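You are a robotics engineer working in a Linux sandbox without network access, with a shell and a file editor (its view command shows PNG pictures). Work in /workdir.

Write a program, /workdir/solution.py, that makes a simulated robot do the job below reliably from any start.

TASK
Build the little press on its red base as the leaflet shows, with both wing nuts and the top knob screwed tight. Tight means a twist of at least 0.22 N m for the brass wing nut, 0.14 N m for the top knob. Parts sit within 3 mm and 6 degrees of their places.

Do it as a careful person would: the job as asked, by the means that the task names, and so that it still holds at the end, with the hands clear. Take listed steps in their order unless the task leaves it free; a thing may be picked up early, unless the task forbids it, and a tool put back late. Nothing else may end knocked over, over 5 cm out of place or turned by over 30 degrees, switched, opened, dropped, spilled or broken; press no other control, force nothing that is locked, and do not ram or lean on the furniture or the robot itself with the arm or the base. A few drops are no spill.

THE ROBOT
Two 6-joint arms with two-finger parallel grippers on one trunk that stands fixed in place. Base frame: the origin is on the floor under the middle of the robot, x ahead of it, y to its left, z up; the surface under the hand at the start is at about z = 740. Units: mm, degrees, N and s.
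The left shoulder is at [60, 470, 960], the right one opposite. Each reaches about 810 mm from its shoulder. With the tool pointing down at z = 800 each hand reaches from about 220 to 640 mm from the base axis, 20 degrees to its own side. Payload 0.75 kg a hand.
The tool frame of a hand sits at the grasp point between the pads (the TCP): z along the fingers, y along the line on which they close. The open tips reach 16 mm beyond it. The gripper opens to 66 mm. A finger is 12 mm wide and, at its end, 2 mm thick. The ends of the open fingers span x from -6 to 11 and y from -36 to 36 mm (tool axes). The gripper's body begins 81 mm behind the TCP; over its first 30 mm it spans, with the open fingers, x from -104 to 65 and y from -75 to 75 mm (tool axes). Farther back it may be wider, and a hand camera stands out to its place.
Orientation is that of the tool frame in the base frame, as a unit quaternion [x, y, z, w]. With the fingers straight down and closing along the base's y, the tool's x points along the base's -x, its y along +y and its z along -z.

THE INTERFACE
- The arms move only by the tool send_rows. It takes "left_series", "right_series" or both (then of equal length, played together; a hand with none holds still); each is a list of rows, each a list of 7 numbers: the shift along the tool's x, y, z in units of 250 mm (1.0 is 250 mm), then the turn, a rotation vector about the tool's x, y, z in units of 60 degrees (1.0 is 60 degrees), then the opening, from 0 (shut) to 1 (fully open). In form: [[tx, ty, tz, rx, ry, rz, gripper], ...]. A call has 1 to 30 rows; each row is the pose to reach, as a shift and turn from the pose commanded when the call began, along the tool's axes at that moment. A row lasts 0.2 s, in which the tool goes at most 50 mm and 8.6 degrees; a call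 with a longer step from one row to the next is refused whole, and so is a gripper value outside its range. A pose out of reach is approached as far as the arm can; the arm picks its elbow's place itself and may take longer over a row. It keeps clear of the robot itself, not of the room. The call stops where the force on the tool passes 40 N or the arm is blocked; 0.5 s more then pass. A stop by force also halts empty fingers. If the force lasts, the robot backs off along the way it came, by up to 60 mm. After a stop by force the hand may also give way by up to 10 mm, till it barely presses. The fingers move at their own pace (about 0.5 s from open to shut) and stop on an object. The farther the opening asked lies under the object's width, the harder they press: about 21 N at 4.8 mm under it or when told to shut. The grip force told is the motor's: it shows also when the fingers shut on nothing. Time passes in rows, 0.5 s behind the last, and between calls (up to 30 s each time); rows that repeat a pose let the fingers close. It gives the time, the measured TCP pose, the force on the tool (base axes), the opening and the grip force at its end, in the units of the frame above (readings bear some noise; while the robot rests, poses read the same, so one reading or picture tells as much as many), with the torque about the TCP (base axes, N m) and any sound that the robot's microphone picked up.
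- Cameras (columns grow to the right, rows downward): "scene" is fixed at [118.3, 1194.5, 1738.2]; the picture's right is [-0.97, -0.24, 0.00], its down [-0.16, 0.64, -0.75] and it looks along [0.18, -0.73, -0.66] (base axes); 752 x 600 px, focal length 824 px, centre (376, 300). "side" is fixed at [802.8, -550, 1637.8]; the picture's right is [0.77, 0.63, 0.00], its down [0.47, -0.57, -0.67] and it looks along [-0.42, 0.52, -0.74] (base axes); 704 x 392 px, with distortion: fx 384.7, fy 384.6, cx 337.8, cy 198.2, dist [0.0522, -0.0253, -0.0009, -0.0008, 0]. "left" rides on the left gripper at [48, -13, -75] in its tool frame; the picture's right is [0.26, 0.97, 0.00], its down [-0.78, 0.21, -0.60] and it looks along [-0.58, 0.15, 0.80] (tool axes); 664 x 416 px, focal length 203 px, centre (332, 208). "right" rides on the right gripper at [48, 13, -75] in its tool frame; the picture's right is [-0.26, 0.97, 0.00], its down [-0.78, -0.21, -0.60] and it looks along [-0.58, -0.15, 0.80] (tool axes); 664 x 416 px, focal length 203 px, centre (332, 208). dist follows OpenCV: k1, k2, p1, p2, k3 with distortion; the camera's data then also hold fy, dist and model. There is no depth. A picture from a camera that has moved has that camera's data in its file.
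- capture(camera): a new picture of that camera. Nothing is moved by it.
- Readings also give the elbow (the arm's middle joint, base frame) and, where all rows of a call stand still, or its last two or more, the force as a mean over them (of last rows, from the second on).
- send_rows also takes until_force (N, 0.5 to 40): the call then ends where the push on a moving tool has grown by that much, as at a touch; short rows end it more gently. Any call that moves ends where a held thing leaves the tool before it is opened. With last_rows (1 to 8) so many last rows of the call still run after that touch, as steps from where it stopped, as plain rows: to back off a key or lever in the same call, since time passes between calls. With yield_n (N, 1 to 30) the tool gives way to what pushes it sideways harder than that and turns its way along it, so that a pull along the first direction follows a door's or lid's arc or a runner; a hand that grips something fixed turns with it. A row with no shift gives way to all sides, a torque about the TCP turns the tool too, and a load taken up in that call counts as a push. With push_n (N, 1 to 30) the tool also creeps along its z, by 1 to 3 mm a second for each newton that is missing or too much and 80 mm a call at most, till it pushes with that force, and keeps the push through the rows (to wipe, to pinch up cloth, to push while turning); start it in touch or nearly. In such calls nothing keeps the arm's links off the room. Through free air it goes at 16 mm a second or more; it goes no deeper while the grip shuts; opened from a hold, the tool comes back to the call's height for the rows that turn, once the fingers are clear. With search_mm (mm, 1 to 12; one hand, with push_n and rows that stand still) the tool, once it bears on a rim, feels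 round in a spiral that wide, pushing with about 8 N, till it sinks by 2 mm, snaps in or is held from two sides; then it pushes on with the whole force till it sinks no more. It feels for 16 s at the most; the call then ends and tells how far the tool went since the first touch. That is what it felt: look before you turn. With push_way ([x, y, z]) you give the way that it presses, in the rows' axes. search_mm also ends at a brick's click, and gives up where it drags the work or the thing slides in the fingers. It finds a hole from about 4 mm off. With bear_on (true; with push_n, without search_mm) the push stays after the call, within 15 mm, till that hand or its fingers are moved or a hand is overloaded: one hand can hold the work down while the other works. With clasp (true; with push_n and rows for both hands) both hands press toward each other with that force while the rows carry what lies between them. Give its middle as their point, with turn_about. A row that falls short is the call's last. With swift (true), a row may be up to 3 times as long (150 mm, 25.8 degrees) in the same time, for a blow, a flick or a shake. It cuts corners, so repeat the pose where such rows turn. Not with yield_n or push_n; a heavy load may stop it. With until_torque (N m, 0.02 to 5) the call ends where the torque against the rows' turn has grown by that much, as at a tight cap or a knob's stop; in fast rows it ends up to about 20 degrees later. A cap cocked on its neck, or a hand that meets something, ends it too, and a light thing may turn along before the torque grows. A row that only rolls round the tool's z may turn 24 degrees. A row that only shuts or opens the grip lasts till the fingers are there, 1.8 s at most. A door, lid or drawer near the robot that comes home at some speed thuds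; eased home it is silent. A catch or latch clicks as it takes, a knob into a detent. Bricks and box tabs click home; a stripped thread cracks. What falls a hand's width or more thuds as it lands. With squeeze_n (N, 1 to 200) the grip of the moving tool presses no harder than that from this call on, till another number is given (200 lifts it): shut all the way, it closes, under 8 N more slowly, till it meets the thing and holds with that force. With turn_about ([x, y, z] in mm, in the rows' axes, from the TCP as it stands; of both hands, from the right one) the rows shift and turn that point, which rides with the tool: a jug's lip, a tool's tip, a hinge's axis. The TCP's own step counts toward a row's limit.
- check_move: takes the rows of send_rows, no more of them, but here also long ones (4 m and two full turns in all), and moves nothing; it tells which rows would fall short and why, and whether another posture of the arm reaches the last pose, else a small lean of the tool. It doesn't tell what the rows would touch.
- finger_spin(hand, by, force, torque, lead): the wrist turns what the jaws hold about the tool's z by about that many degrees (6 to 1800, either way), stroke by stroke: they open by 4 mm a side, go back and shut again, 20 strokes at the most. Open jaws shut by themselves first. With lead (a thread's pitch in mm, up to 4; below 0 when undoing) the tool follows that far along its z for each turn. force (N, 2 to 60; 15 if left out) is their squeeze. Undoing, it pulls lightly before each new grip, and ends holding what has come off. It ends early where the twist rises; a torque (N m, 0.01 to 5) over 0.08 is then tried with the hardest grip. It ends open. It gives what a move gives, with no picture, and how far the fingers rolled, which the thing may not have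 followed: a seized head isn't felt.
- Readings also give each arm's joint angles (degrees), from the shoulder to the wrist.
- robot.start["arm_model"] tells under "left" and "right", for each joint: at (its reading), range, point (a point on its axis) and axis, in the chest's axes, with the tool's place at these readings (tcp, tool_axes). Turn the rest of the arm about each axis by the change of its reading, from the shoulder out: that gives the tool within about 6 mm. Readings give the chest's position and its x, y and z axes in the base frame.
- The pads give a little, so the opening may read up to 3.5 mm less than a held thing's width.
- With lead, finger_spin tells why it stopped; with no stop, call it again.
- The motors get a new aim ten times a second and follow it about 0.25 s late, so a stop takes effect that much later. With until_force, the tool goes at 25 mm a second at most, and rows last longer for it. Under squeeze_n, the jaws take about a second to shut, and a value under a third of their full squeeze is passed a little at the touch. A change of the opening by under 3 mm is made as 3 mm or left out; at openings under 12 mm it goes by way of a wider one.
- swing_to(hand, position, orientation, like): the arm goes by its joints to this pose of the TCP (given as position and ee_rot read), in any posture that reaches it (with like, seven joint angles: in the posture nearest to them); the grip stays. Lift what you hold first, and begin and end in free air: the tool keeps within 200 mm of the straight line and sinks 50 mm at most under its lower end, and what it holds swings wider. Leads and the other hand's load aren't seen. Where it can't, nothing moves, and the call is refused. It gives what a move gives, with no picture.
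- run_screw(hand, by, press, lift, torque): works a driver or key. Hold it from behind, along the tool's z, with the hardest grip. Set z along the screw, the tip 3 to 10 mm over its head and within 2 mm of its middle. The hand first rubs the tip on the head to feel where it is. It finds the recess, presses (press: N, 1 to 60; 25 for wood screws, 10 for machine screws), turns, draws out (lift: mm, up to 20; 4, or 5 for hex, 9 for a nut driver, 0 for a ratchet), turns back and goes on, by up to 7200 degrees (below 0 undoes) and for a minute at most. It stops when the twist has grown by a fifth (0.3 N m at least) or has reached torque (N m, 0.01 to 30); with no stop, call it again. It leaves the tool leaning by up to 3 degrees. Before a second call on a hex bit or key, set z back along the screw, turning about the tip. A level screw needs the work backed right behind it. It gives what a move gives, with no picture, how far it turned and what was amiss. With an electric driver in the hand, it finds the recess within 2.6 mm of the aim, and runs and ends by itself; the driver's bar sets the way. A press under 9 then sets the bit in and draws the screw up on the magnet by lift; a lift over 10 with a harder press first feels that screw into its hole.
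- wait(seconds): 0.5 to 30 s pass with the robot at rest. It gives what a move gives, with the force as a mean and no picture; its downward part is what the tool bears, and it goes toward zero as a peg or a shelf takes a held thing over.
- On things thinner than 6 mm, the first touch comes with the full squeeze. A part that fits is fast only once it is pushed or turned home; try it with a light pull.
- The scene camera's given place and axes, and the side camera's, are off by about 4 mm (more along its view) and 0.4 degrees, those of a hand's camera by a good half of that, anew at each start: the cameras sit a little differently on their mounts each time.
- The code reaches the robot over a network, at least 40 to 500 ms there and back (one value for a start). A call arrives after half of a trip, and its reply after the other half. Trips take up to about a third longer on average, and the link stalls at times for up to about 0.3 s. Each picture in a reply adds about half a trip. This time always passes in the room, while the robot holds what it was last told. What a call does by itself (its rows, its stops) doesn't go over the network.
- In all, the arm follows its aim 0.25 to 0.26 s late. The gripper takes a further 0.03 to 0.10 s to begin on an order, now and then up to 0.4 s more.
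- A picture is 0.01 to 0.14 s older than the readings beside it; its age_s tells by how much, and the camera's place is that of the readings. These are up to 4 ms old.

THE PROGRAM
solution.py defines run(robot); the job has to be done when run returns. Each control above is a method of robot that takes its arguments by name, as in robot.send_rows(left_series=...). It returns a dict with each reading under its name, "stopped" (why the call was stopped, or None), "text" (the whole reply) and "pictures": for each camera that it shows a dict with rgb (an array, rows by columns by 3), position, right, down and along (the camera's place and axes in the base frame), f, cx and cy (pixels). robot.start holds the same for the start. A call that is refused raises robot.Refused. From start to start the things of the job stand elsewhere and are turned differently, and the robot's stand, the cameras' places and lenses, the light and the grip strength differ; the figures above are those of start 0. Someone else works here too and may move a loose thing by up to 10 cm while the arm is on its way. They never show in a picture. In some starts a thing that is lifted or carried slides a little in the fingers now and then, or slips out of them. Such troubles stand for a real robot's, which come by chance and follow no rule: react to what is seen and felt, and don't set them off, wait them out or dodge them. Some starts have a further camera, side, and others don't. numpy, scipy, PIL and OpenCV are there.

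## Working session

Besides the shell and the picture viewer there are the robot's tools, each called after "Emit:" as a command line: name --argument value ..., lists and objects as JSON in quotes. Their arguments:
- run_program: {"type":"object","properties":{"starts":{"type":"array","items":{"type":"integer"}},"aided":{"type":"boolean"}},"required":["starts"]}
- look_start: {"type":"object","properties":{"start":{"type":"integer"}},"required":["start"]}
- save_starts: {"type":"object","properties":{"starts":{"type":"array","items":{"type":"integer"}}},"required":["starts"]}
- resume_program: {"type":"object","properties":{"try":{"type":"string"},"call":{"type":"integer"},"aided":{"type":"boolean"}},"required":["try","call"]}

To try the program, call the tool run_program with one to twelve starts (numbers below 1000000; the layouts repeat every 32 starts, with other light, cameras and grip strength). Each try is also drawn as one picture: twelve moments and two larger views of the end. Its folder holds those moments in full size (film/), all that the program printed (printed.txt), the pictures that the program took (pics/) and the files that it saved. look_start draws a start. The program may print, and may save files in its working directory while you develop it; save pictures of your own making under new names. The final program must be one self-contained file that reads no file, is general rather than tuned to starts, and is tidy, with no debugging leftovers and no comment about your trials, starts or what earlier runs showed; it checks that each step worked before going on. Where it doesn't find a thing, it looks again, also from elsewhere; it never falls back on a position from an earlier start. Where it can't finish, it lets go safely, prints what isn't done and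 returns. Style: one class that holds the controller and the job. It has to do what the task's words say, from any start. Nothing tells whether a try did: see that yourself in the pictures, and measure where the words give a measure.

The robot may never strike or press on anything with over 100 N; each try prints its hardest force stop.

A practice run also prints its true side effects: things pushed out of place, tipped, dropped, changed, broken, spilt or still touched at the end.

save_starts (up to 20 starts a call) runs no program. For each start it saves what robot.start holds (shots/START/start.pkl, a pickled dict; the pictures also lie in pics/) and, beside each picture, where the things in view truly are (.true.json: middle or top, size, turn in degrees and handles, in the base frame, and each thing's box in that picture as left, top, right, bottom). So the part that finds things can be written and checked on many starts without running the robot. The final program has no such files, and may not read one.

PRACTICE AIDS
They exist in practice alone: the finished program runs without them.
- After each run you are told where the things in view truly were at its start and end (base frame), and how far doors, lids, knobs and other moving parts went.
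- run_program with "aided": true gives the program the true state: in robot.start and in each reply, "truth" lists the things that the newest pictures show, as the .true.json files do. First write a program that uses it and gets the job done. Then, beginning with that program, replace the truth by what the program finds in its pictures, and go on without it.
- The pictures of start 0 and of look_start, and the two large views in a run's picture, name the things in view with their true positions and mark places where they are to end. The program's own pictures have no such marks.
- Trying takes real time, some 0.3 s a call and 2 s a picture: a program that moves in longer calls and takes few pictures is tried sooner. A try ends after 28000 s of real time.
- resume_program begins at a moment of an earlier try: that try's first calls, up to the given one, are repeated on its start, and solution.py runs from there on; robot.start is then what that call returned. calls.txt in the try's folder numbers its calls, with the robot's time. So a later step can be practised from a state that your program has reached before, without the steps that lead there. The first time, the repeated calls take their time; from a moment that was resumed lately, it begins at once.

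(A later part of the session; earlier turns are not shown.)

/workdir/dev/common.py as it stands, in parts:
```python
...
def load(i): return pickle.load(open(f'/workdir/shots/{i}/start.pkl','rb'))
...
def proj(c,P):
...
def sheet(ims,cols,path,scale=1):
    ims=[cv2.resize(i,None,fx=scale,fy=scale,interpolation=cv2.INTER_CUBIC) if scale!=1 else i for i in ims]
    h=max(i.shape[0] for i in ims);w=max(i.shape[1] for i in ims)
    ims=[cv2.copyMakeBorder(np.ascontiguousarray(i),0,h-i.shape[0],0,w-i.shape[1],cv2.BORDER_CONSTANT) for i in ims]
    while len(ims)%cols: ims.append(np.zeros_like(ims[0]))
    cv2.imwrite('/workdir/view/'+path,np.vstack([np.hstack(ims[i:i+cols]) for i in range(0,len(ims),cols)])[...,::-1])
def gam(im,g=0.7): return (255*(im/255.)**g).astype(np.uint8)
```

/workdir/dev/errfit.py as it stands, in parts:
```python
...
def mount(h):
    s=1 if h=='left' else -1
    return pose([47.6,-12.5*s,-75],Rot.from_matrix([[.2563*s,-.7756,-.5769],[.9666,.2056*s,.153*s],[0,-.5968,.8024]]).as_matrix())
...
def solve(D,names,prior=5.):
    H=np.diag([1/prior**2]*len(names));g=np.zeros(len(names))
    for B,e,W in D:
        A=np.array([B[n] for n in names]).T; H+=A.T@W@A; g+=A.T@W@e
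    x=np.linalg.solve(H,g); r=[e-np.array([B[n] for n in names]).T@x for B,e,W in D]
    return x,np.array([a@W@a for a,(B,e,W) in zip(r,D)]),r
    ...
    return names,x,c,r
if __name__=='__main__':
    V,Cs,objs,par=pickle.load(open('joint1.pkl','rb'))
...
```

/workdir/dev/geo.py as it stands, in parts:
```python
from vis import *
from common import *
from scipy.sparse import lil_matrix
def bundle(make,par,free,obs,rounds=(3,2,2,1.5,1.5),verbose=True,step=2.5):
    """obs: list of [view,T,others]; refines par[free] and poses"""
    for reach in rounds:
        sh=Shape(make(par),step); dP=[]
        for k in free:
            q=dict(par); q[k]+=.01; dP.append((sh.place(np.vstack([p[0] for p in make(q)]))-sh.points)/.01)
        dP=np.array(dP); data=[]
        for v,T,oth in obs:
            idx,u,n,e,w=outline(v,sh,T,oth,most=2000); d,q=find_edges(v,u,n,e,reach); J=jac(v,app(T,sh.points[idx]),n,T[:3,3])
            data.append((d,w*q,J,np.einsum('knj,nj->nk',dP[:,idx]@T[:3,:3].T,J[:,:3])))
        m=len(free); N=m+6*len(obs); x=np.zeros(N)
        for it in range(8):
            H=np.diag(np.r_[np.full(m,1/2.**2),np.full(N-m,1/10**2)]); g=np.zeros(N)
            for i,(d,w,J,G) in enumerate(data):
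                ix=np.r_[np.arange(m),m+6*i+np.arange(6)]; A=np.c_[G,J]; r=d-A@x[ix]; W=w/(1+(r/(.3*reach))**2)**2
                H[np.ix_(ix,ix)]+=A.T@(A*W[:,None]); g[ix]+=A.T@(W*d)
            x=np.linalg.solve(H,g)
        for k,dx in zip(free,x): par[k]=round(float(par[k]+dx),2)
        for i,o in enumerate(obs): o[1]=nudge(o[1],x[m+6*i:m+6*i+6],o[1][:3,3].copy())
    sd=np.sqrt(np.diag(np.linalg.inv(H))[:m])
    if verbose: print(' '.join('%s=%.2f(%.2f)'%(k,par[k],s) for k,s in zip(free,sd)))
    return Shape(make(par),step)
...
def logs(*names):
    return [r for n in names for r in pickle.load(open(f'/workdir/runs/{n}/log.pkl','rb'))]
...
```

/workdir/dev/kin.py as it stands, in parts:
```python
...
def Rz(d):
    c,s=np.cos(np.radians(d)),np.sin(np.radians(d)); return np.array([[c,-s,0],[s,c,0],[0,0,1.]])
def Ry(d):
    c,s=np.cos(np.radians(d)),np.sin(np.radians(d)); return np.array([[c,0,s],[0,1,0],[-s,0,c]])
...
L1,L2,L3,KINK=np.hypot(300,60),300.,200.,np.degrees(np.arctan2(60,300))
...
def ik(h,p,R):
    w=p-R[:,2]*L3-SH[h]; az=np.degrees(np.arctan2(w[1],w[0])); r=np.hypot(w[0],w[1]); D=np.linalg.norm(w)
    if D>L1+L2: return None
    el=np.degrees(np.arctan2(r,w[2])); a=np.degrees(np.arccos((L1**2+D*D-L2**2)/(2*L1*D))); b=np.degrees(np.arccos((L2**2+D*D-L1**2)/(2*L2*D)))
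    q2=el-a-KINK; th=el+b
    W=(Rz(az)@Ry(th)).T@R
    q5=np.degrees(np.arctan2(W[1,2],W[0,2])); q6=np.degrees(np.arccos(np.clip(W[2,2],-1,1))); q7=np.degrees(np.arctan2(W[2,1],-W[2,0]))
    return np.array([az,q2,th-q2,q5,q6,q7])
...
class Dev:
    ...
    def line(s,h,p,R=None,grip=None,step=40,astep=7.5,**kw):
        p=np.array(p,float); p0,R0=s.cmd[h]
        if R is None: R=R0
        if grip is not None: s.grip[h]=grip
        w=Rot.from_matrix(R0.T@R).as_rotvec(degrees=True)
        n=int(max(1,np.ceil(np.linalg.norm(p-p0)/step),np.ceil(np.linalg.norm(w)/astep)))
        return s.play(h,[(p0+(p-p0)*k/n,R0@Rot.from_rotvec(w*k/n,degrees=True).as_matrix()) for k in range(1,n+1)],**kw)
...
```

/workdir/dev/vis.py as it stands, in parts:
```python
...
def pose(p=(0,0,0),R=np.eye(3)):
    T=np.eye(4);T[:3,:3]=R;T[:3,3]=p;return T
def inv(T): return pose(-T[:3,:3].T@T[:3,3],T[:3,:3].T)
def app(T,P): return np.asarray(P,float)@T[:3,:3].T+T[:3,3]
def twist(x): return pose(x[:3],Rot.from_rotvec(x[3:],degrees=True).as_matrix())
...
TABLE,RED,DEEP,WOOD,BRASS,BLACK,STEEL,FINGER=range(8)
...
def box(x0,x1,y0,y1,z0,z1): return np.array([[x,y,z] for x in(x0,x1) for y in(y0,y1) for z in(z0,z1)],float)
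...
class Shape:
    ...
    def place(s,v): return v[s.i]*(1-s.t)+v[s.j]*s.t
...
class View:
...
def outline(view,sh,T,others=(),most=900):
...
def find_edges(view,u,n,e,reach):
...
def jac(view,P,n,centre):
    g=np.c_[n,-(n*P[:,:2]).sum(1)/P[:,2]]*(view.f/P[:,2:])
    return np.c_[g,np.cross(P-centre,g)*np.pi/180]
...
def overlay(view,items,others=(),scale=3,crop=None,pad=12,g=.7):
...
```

View /workdir/view/a.png

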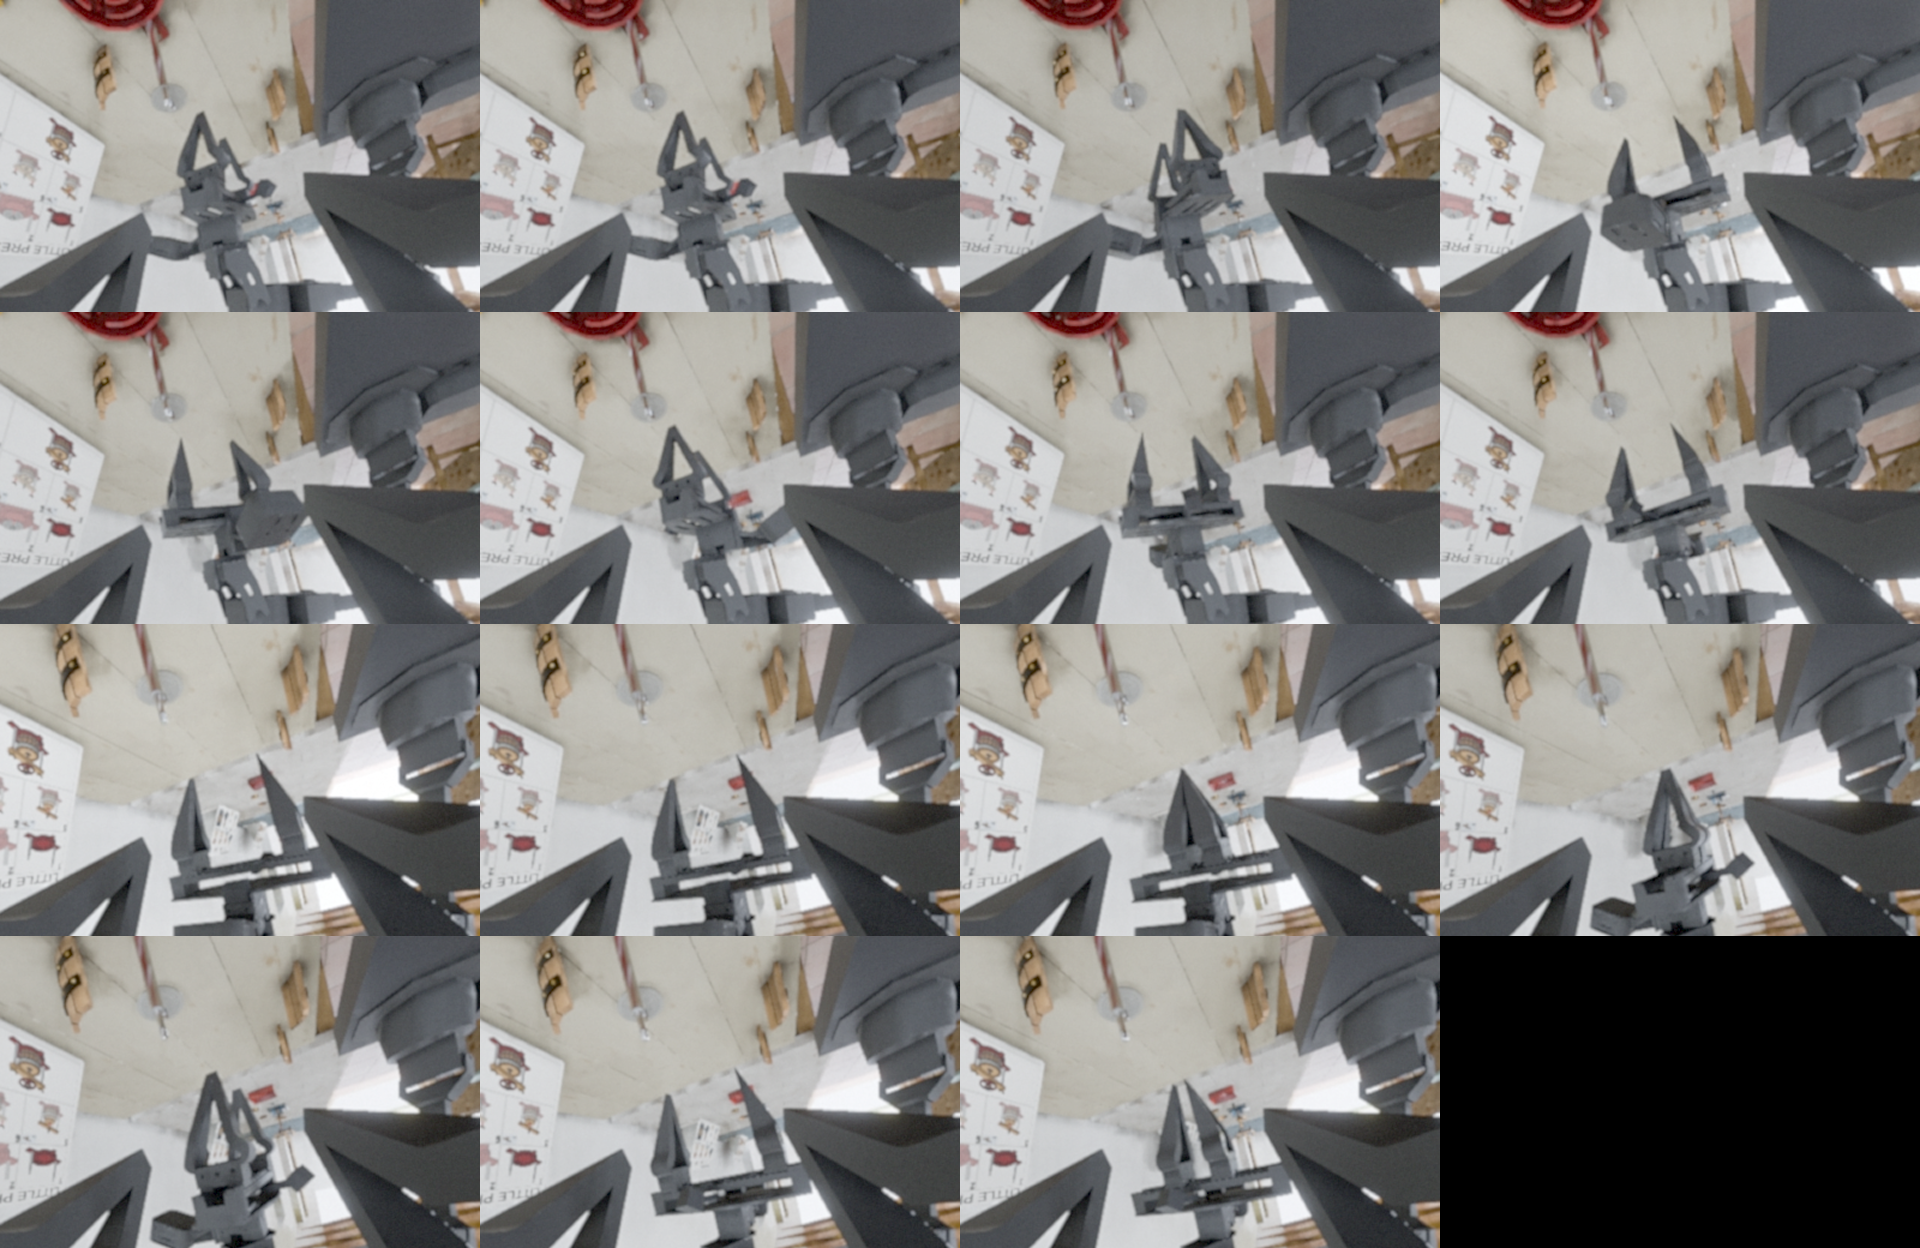

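```bash
cd /workdir/dev; cat > t8.py <<'EOF'
from geo import *
L=logs('006_start0')
G=[r for r in L if r['tag'] in('grip','aim')]
ims=[]
for k,ax,off in ((11,0,0),(12,0,-33),(10,1,0),(13,1,0),(14,1,0),(1,0,-33)):
    r=G[k]; c=r['pictures']['right']; T=pose(r['left_position'],Rot.from_quat(r['left_ee_rot']).as_matrix())
    print(k,app(inv(T),c['position']).round())
    a,z=np.meshgrid(np.arange(-130,110,.4),np.arange(-200,50,.4)); P=np.zeros(a.shape+(3,)); P[...,ax]=a; P[...,1-ax]=off; P[...,2]=z
    uv=proj(c,app(T,P)).astype(np.float32); im=gam(cv2.remap(c['rgb'],uv[...,0],uv[...,1],cv2.INTER_CUBIC),.5)
    for v in range(-120,110,20): cv2.line(im,(int((v+130)/.4),0),(int((v+130)/.4),700),(0,255,0) if v==0 else (0,160,255),1)
    for v in range(-200,50,20): cv2.line(im,(0,int((v+200)/.4)),(700,int((v+200)/.4)),(0,255,0) if v==0 else (0,160,255),1)
    ims.append(im)
sheet(ims,3,'a.png')
EOF
python3 t8.py
```

```text
11 [  61. -223.  -66.]
12 [  61. -223.  -66.]
10 [-223.  -62.  -67.]
13 [222.  62. -66.]
14 [222.  62. -65.]
1 [  73. -269. -171.]
```

View /workdir/view/a.png

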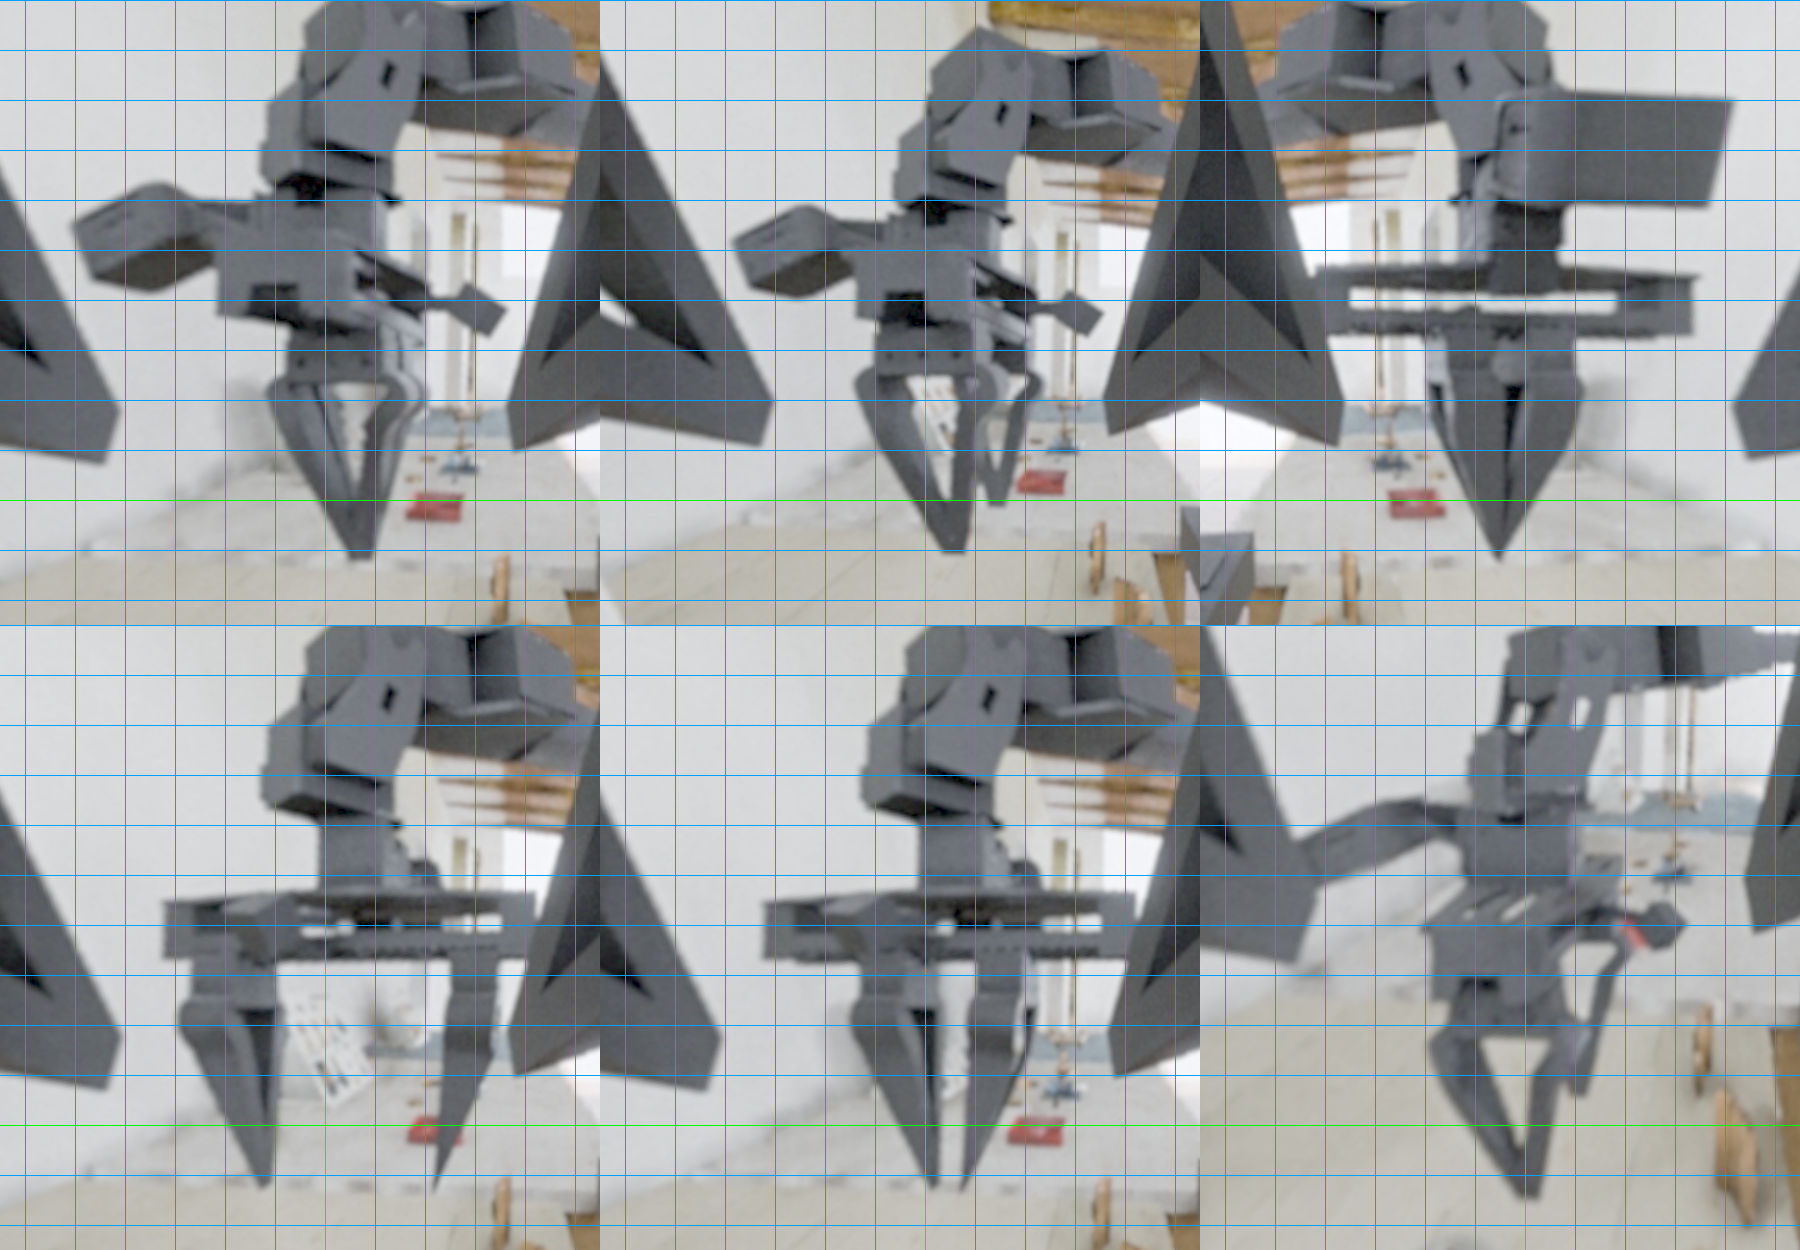

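```bash
cd /workdir/dev; cat > t8.py <<'EOF'
from geo import *
L=logs('005_start0')
G=[r for r in L if r['tag'] in('fingers',)]
print([r['left_finger_gap'] for r in G])
sheet([gam(G[k]['pictures']['left']['rgb'][100:],.4) for k in (0,1,2,4)],2,'a.png',1.45)
EOF
python3 t8.py
```

```text
[65.9, 40.0, 20.0, 8.1, 0.0]
```

View /workdir/view/a.png

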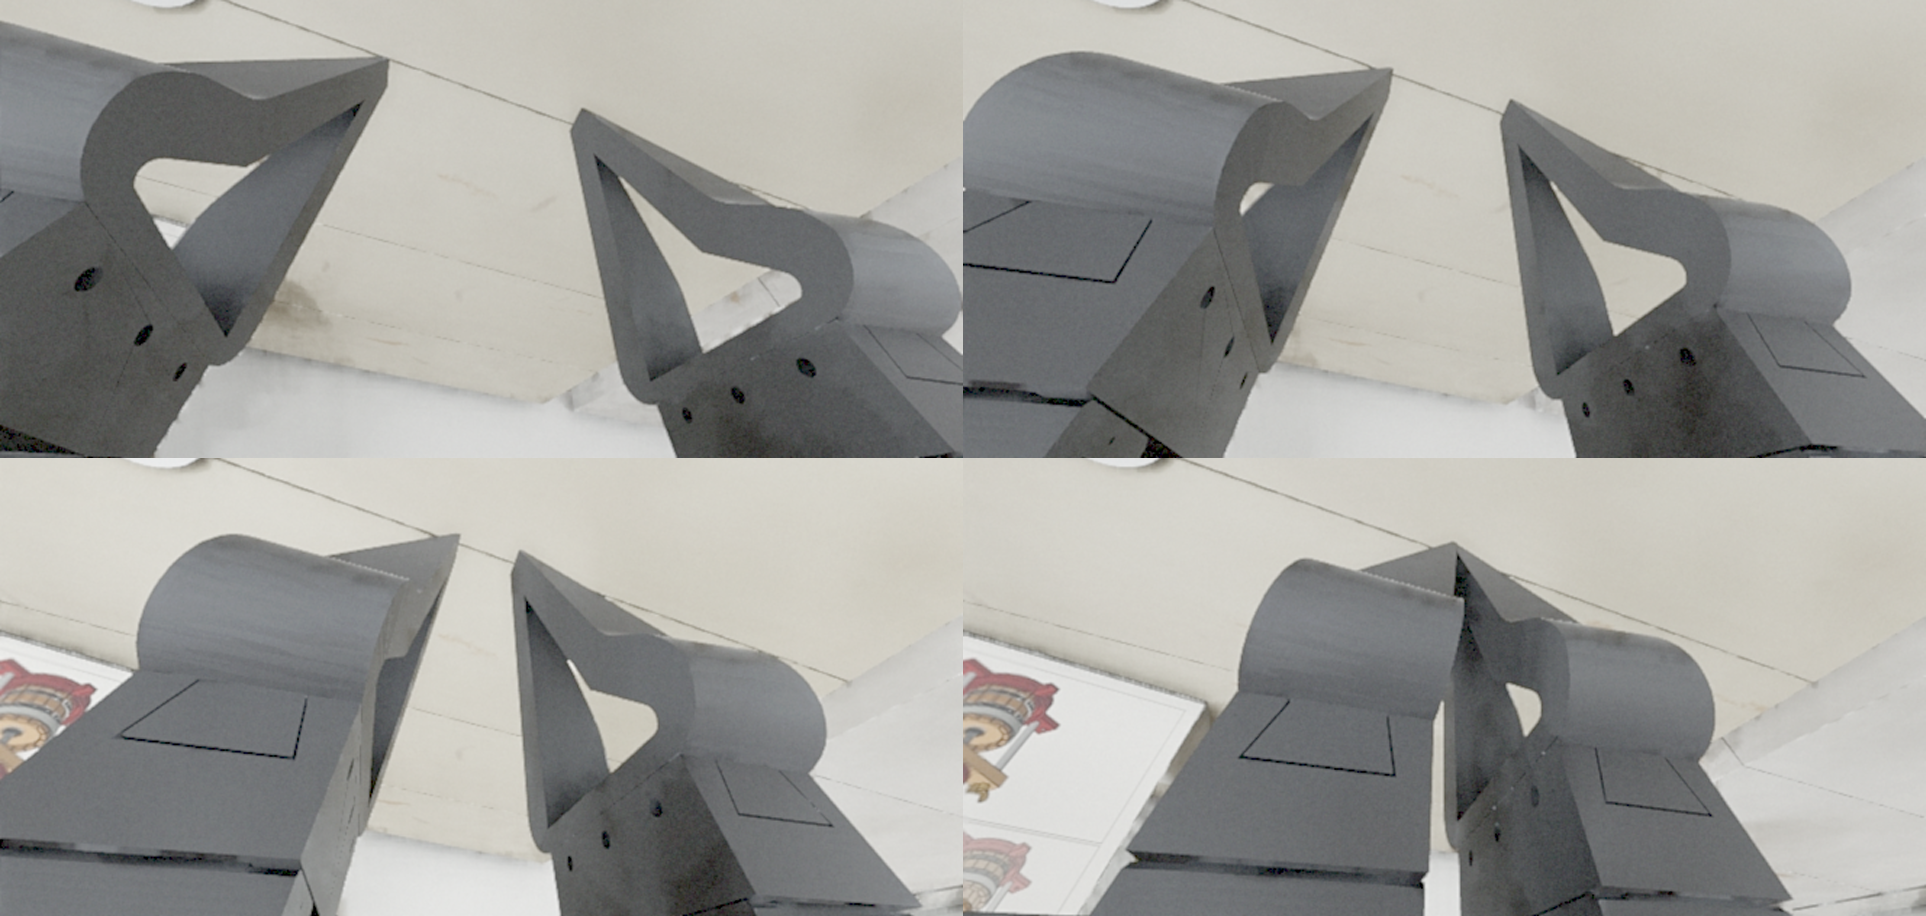

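```bash
cd /workdir/dev; cat > t8.py <<'EOF'
from geo import *
from errfit import mount
M=mount('left')
def tri(obs,s=1):
    A=np.zeros((3,3));b=np.zeros(3)
    for g,u,v in obs:
        d=M[:3,:3]@[(u/1.45-332)/203,(v/1.45+100-208)/203,1]; d/=np.linalg.norm(d); o=M[:3,3]-[0,s*g/2,0]; Q=np.eye(3)-np.outer(d,d); A+=Q;b+=Q@o
    return np.linalg.solve(A,b).round(1)
print('tip+',tri([(66,583,110),(40,548,100),(20,519,93),(0,490,86)]))
print('tip-',tri([(66,571,129),(40,538,119),(20,511,111)]))
print('Ltip+',tri([(66,388,59),(40,429,69),(20,460,77),(0,490,86)],-1))
print('junc',tri([(66,703,204),(40,651,189),(20,597,175)]))
print('Ljunc',tri([(66,255,100),(40,347,119)],-1))
print('base+',tri([(66,840,318),(40,754,307),(20,683,297),(0,599,279)]))
print('Lbase+',tri([(66,86,202),(40,252,228),(20,363,242),(0,472,258)],-1))
print('base-',tri([(66,657,403),(40,597,398),(20,552,394)]))
print('obase+',tri([(40,872,322),(20,808,312),(0,740,300)]))
print('Lobase+',tri([(20,137,212),(0,278,232)],-1))
print('bot',tri([(40,847,445),(20,756,445)]),tri([(20,918,449),(0,827,444)]),tri([(40,126,393),(20,300,402),(0,462,415)],-1))
print('knuckle',tri([(66,853,272),(40,767,262),(20,694,250),(0,607,238)]),tri([(66,790,207),(40,705,192),(20,640,178)]),tri([(40,888,285),(20,826,272),(0,752,260)]))
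print('far',tri([(66,624,385),(40,571,378),(20,530,372)]))
EOF
python3 t8.py
```

```text
tip+ [11.2  0.  14.9]
tip- [ 3.2 -0.3 15.9]
Ltip+ [10.9  0.1 16.3]
junc [ 19.3   6.7 -34.7]
Ljunc [ 20.7  -6.7 -35.3]
base+ [ 22.4   7.3 -57.8]
Lbase+ [ 22.2  -7.  -57.5]
base- [-16.7   8.4 -56.9]
obase+ [ 22.6  25.1 -57.6]
Lobase+ [ 24.6 -23.6 -59.4]
bot [ 21.3   7.6 -69.6] [ 23.2  22.7 -69.8] [ 21.9  -7.2 -69.4]
knuckle [ 27.3   6.5 -55.3] [ 29.6   2.6 -47. ] [ 27.7  23.8 -55.7]
far [-23.7   7.3 -51.7]
```

```bash
cd /workdir/dev; cat > fing.py <<'EOF'
from geo import *
from errfit import mount
def finger(p):
    g=type('G',(),p)
    wedge=[(x,y,g.zt) for x in(g.x0,g.x1) for y in(0,g.t0)]+[(g.xa,y,g.za) for y in(g.ya,g.yA)]+[(g.xb,y,g.zb) for y in(g.yb,g.yB)]+[(g.xc,y,-57.5) for y in(7.2,24)]+[(g.xe,y,-57.5) for y in(7.2,24)]
    a=np.radians(np.arange(-90,60,20))
    kn=[(g.kx+g.kr*np.cos(t),y,g.kz+g.kr*np.sin(t)) for t in a for y in(g.k0,g.k1+g.ks*np.sin(t))]+[(g.xa,y,g.za) for y in(g.ya,g.yA)]
    return [(np.array(wedge),FINGER),(np.array(kn),FINGER),(box(g.xd,g.xe,g.y0,g.y1,-85,-57),FINGER)]
FP=dict(zt=16,x0=2.5,x1=11,t0=1,xa=20,za=-35,ya=6.7,yA=18,xb=-23.7,zb=-51,yb=7.3,yB=23,xc=-20,xe=22.3,kx=22,kz=-50,kr=7.5,k0=7,k1=23,ks=-1,xd=-17,y0=7.2,y1=23.5)
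def hand(p,gap): return [((v+[0,gap/2,0])*[1,s,1],m) for s in(1,-1) for v,m in finger(p)]
if __name__=='__main__':
    obs=[]
    for i in range(20):
        s=load(i)
        for h in('left','right'): obs.append([View(s['pictures'][h]),inv(mount(h)),s[h+'_finger_gap'],h,(i,h)])
    for r in logs('005_start0'):
        if r['tag']=='fingers': obs+=[[View(r['pictures']['left']),inv(mount('left')),r['left_finger_gap'],'left',(0,'left')]]
    keys=sorted({o[4] for o in obs}); X={k:np.zeros(6) for k in keys}
    par=dict(FP); free=list(par)
    for reach in(14,10,8,6,4,3,3,2,2):
        data=[]; cache={}
        for v,T0,gap,h,key in obs:
            gk=round(gap)
            if gk not in cache:
                sh=Shape(hand(par,gap),1.5); cache[gk]=sh,np.array([(sh.place(np.vstack([p[0] for p in hand({**par,k:par[k]+.01},gap)]))-sh.points)/.01 for k in free])
            sh,dP=cache[gk]; T=twist(X[key])@T0
            idx,u,n,e,w=outline(v,sh,T,(),2000); w=w*(np.abs(e).sum(1)>0)*(1 if gk>60 else 8); d,q=find_edges(v,u,n,e,reach); J=jac(v,app(T,sh.points[idx]),n,np.zeros(3))
            data.append((d,w*q,J,np.einsum('knj,nj->nk',dP[:,idx]@T[:3,:3].T,J[:,:3]),keys.index(key)))
        m=len(free); N=m+6*len(keys); x=np.zeros(N); pw=np.r_[np.full(m,5.),np.tile(30/np.array([1.5,1.5,1.5,.25,.25,.25])**2,len(keys))]; x0=-np.r_[np.zeros(m),np.concatenate([X[k] for k in keys])]
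        for it in range(8):
            H=np.diag(pw); g=pw*x0
            for d,w,J,G,i in data:
                ix=np.r_[np.arange(m),m+6*i+np.arange(6)]; A=np.c_[G,J]; r=d-A@x[ix]; W=w/(1+(r/(.3*reach))**2)**2
                H[np.ix_(ix,ix)]+=A.T@(A*W[:,None]); g[ix]+=A.T@(W*d)
            x=np.linalg.solve(H,g)
        for k,dx in zip(free,x): par[k]=round(float(par[k]+dx),2)
        for i,k in enumerate(keys): X[k]+=x[m+6*i:m+6*i+6]
        print(reach,par)
    XX=np.array(list(X.values())); print(XX.mean(0).round(2),XX.std(0).round(2)); print(XX[:8].round(2))
    sheet([overlay(v,[(Shape(hand(par,gap),1.5),twist(X[key])@T0)],scale=1.45,crop=np.array([0,100,664,416]),g=.4) for v,T0,gap,h,key in [obs[k] for k in(3,8,41,42,43,44)]],2,'a.png')
EOF
python3 fing.py
```

```text
14 {'zt': 15.77, 'x0': -0.6, 'x1': 9.02, 't0': 1.6, 'xa': 19.27, 'za': -34.29, 'ya': 6.72, 'yA': 22.1, 'xb': -24.44, 'zb': -51.8, 'yb': 6.41, 'yB': 23.0, 'xc': -22.75, 'xe': 21.57, 'kx': 19.37, 'kz': -49.86, 'kr': 8.96, 'k0': 6.97, 'k1': 24.82, 'ks': -0.58, 'xd': -17.72, 'y0': 7.51, 'y1': 23.02}
10 {'zt': 15.81, 'x0': -1.02, 'x1': 8.84, 't0': 1.45, 'xa': 19.1, 'za': -34.15, 'ya': 6.78, 'yA': 22.66, 'xb': -24.98, 'zb': -52.24, 'yb': 6.52, 'yB': 23.0, 'xc': -23.2, 'xe': 20.99, 'kx': 18.74, 'kz': -49.8, 'kr': 9.2, 'k0': 7.15, 'k1': 25.7, 'ks': 0.08, 'xd': -17.87, 'y0': 7.48, 'y1': 23.44}
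8 {'zt': 15.78, 'x0': -1.1, 'x1': 8.78, 't0': 1.4, 'xa': 18.99, 'za': -34.47, 'ya': 6.85, 'yA': 23.19, 'xb': -25.31, 'zb': -52.56, 'yb': 6.64, 'yB': 23.0, 'xc': -23.11, 'xe': 20.97, 'kx': 18.33, 'kz': -49.64, 'kr': 9.45, 'k0': 7.29, 'k1': 26.0, 'ks': 0.31, 'xd': -18.0, 'y0': 7.53, 'y1': 23.35}
6 {'zt': 15.78, 'x0': -1.1, 'x1': 8.78, 't0': 1.37, 'xa': 18.97, 'za': -34.72, 'ya': 6.92, 'yA': 23.54, 'xb': -25.47, 'zb': -52.66, 'yb': 6.72, 'yB': 23.0, 'xc': -23.07, 'xe': 20.96, 'kx': 18.21, 'kz': -49.65, 'kr': 9.54, 'k0': 7.32, 'k1': 26.06, 'ks': 0.42, 'xd': -18.02, 'y0': 7.55, 'y1': 23.28}
4 {'zt': 15.87, 'x0': -1.16, 'x1': 8.71, 't0': 1.4, 'xa': 18.87, 'za': -34.82, 'ya': 6.97, 'yA': 23.95, 'xb': -25.7, 'zb': -52.68, 'yb': 6.8, 'yB': 23.0, 'xc': -22.79, 'xe': 20.84, 'kx': 18.03, 'kz': -49.49, 'kr': 9.66, 'k0': 7.39, 'k1': 26.09, 'ks': 0.44, 'xd': -18.03, 'y0': 7.53, 'y1': 23.3}
3 {'zt': 16.14, 'x0': -1.26, 'x1': 8.63, 't0': 1.43, 'xa': 18.77, 'za': -34.78, 'ya': 7.0, 'yA': 24.26, 'xb': -25.92, 'zb': -52.56, 'yb': 6.85, 'yB': 23.0, 'xc': -22.47, 'xe': 20.7, 'kx': 17.84, 'kz': -49.3, 'kr': 9.8, 'k0': 7.1, 'k1': 26.09, 'ks': 0.46, 'xd': -18.23, 'y0': 7.61, 'y1': 23.44}
3 {'zt': 16.18, 'x0': -1.32, 'x1': 8.53, 't0': 1.47, 'xa': 18.68, 'za': -34.85, 'ya': 7.04, 'yA': 24.41, 'xb': -26.03, 'zb': -52.59, 'yb': 6.87, 'yB': 23.0, 'xc': -22.52, 'xe': 20.57, 'kx': 17.76, 'kz': -49.28, 'kr': 9.81, 'k0': 7.13, 'k1': 26.11, 'ks': 0.46, 'xd': -18.45, 'y0': 7.69, 'y1': 23.54}
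2 {'zt': 16.19, 'x0': -1.28, 'x1': 8.51, 't0': 1.56, 'xa': 18.67, 'za': -34.85, 'ya': 7.06, 'yA': 24.49, 'xb': -26.13, 'zb': -52.64, 'yb': 6.93, 'yB': 23.0, 'xc': -22.54, 'xe': 20.56, 'kx': 17.76, 'kz': -49.29, 'kr': 9.86, 'k0': 7.11, 'k1': 26.05, 'ks': 0.41, 'xd': -18.44, 'y0': 7.71, 'y1': 23.6}
2 {'zt': 16.17, 'x0': -1.25, 'x1': 8.51, 't0': 1.62, 'xa': 18.67, 'za': -34.88, 'ya': 7.08, 'yA': 24.56, 'xb': -26.14, 'zb': -52.61, 'yb': 6.95, 'yB': 23.0, 'xc': -22.69, 'xe': 20.54, 'kx': 17.77, 'kz': -49.33, 'kr': 9.89, 'k0': 7.1, 'k1': 26.04, 'ks': 0.4, 'xd': -18.51, 'y0': 7.76, 'y1': 23.69}
[-0.02 -0.03 -0.03  0.   -0.    0.  ] [0.88 0.75 0.34 0.03 0.04 0.03]
[[ 1.04 -2.3  -0.09  0.08 -0.04  0.12]
 [ 1.47 -0.64 -0.26  0.01  0.07 -0.03]
 [-1.72  1.3  -0.03 -0.05 -0.07  0.04]
 [ 0.69 -0.6   0.08  0.03  0.03  0.  ]
 [-0.38 -0.2  -0.05  0.   -0.02  0.03]
 [ 0.11 -0.85 -0.34  0.03  0.01 -0.01]
 [-0.98 -0.17 -0.01  0.   -0.05  0.04]
 [-2.07  0.61 -0.04 -0.03 -0.08  0.  ]]
```

View /workdir/view/a.png

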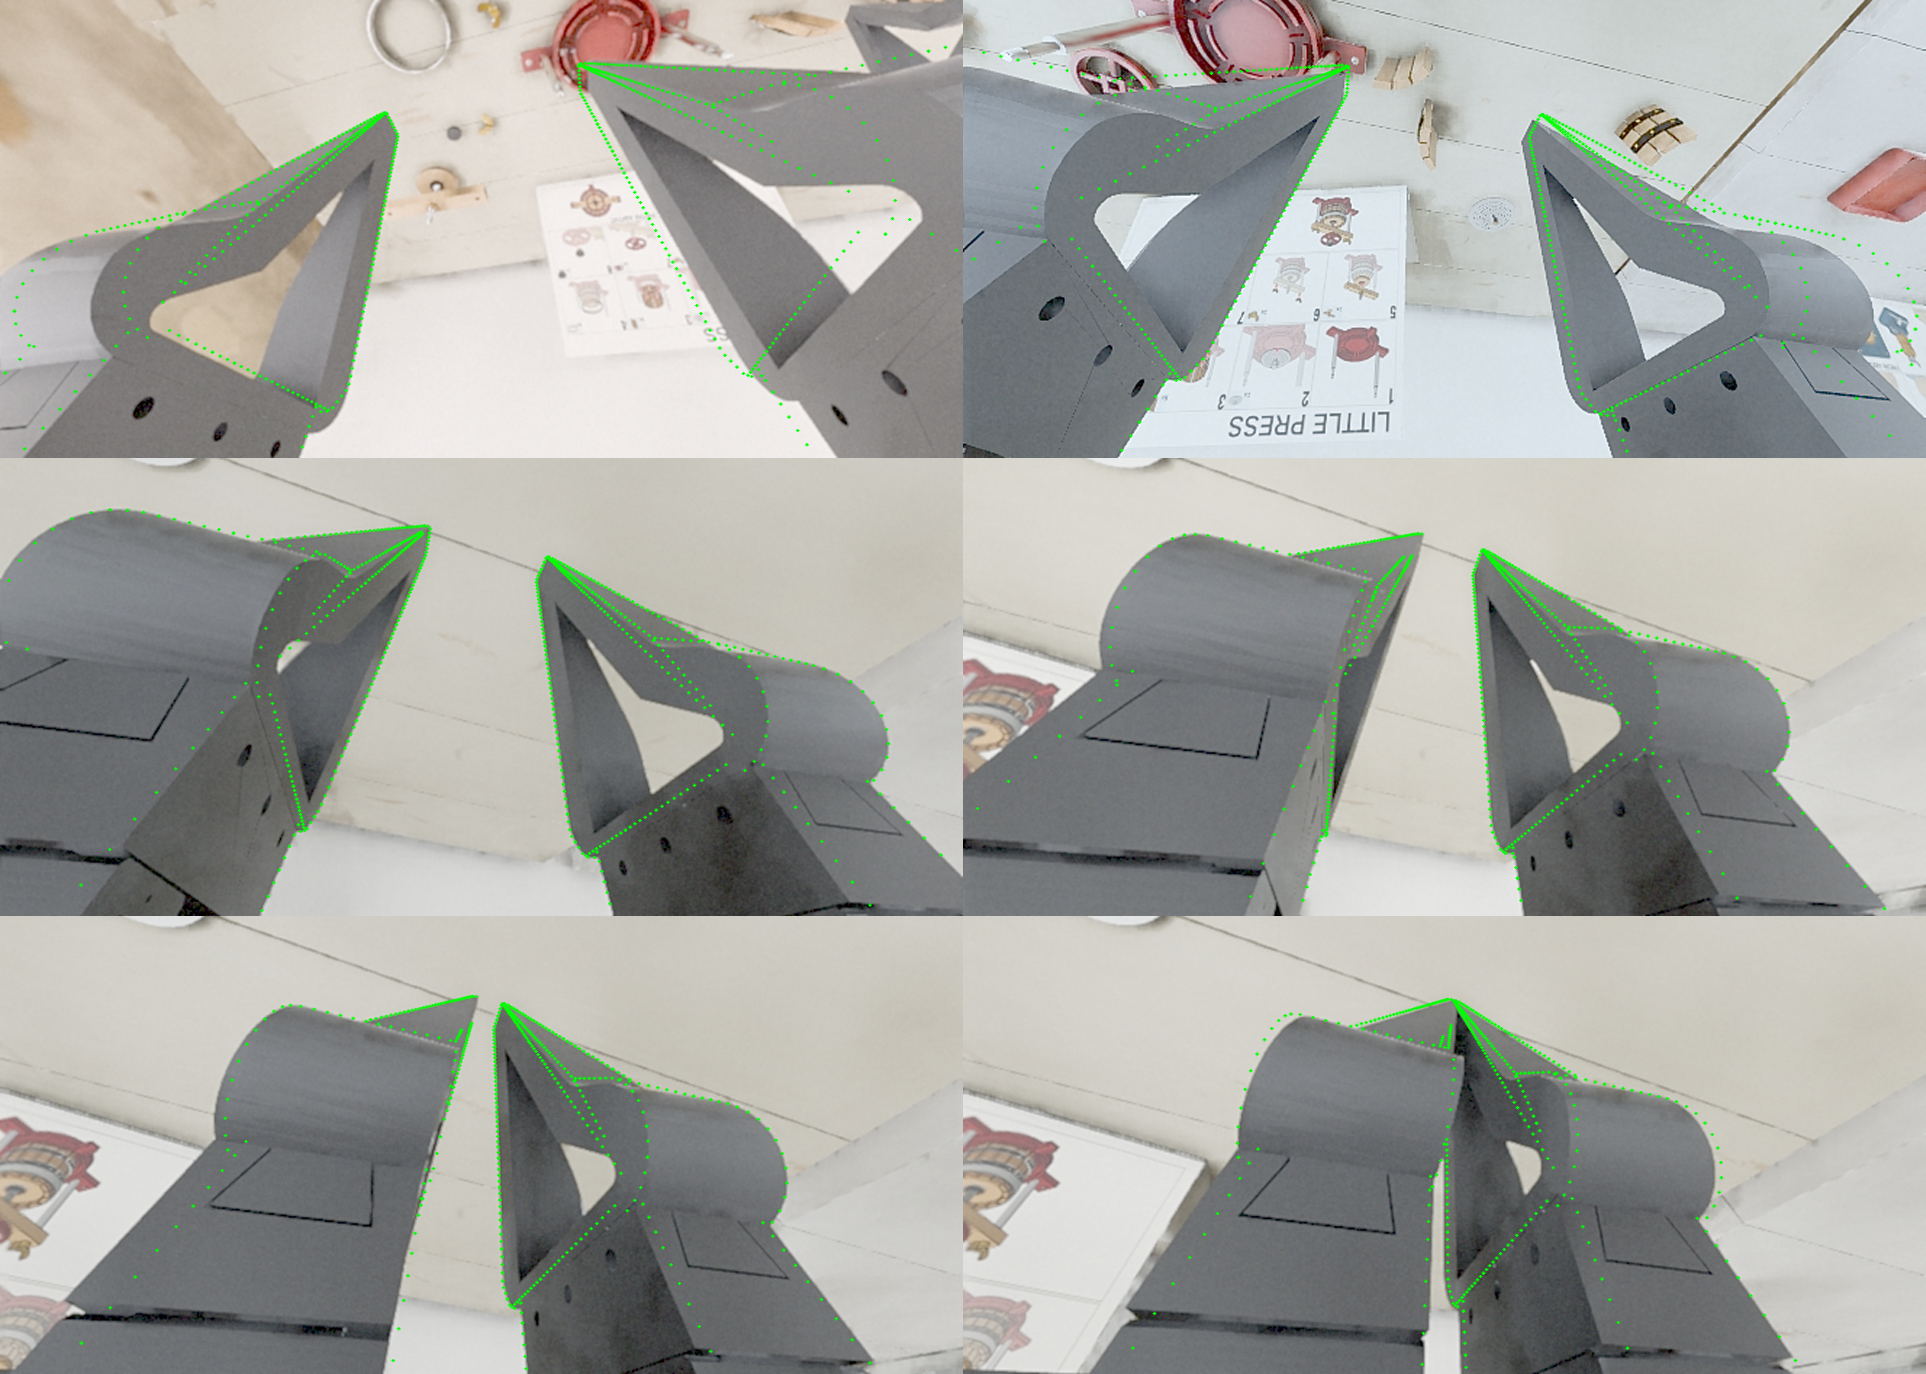

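```bash
cd /workdir/dev; cat > t9.py <<'EOF'
from kin import *
import glob
np.set_printoptions(suppress=True,linewidth=200,precision=2)
def grav(q):
    a=np.radians(q[1]+KINK); f=np.radians(q[1]+q[2]); R=Ry(q[1]+q[2])@Rz(q[3])@Ry(q[4]); t=R[0,2]
    return np.sin(a),np.sin(f),t
rows=[]
for f in sorted(glob.glob('/workdir/runs/00[56]*/moves.pkl')):
    M=pickle.load(open(f,'rb')); prev={}
    for h,cmd,r in M:
        if r['stopped']: break
        qc=ik(h,*cmd); qm=ik(h,np.array(r[h+'_position']),Rot.from_quat(r[h+'_ee_rot']).as_matrix())
        if qc is None or qm is None: continue
        if h in prev: rows.append((f.split('/')[3]+h[0],qm,qc-qm,qm-prev[h]))
        prev[h]=qm
import matplotlib; matplotlib.use('Agg'); import matplotlib.pyplot as plt
fig,ax=plt.subplots(2,3,figsize=(19,11)); names=sorted({r[0] for r in rows})
for j in range(6):
    a=ax.flat[j]
    for k,n in enumerate(names):
        for sg,mk in((1,'^'),(-1,'v')):
            S=[r for r in rows if r[0]==n and r[3][j]*sg>.4]
            G=np.array([grav(r[1]) for r in S]).reshape(-1,3)
            x=[G@[.306,.3,0],G@[.306,.2,.04],G@[0,.2,.04]+np.random.rand(len(G))*0,np.array([r[1][4] for r in S]),G[:,2],np.array([r[1][5] for r in S])][j]
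            a.scatter(x,[r[2][j] for r in S],marker=mk,color='C%d'%k,s=22,label=n if sg>0 and j==0 else None)
    a.grid(); a.set_title(str(j))
ax.flat[0].legend(); plt.tight_layout(); plt.savefig('/workdir/view/a.png',dpi=95)
EOF
python3 t9.py
```

```text
Traceback (most recent call last):
  File "/workdir/dev/t9.py", line 16, in <module>
    import matplotlib; matplotlib.use('Agg'); import matplotlib.pyplot as plt
    ^^^^^^^^^^^^^^^^^
ModuleNotFoundError: No module named 'matplotlib'
```

```bash
cd /workdir/dev; cat >> common.py <<'EOF'
COL=[(220,30,30),(30,120,220),(30,160,30),(230,140,0),(150,50,200),(0,170,170),(120,80,30),(230,80,170),(90,90,90),(160,160,0),(0,0,0),(0,0,160)]
def plot(series,title='',W=630,H=480,lines=False):
    im=np.full((H,W,3),255,np.uint8); A=np.vstack([np.c_[s[0],s[1]] for s in series if len(s[0])]); lo,hi=A.min(0),A.max(0); pad=(hi-lo)*.06+1e-6; lo-=pad; hi+=pad
    px=lambda x,y:(int(45+(x-lo[0])/(hi[0]-lo[0])*(W-50)),int(H-22-(y-lo[1])/(hi[1]-lo[1])*(H-26)))
    for a in(0,1):
        st=10**np.floor(np.log10((hi[a]-lo[a])/4)); st*=max(k for k in(1,2,5) if st*k<=(hi[a]-lo[a])/4)
        for t in np.arange(np.ceil(lo[a]/st)*st,hi[a],st):
            p,q=(px(t,lo[1]),px(t,hi[1])) if a==0 else (px(lo[0],t),px(hi[0],t)); cv2.line(im,p,q,(220,220,220))
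            cv2.putText(im,'%g'%round(t,4),(p[0]-10,H-6) if a==0 else (2,p[1]+4),0,.4,(0,0,0))
    for k,s in enumerate(series):
        c=COL[(s[2] if len(s)>2 else k)%12]; P=[px(x,y) for x,y in zip(s[0],s[1])]
        for p in P: cv2.circle(im,p,3,c,-1 if len(s)<4 or s[3] else 1,cv2.LINE_AA)
        if lines and P: cv2.polylines(im,[np.array(P)],False,c,1,cv2.LINE_AA)
    cv2.putText(im,title,(60,16),0,.55,(0,0,0)); return im
EOF
python3 - <<'EOF'
s=open('t9.py').read()
s=s[:s.index('import matplotlib')]+'''from common import *
names=sorted({r[0] for r in rows}); ims=[]; print(names)
for j in range(6):
    ser=[]
    for k,n in enumerate(names):
        for sg in(1,-1):
            S=[r for r in rows if r[0]==n and r[3][j]*sg>.4]
            G=np.array([grav(r[1]) for r in S]).reshape(-1,3)
            x=[G@[.306,.3,0],G@[.306,.2,.04],G@[0,.2,.04],np.array([r[1][4] for r in S]),G[:,2],np.array([r[1][5] for r in S])][j]
            ser.append((x,[r[2][j] for r in S],k,sg>0))
    ims.append(plot(ser,str(j)))
sheet(ims,3,'a.png')
'''
open('t9.py','w').write(s)
EOF
python3 t9.py
```

```text
['005_start0l', '005_start0r', '006_start0l', '006_start0r', '006_start11l', '006_start11r', '006_start14l', '006_start14r', '006_start5l', '006_start5r']
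```

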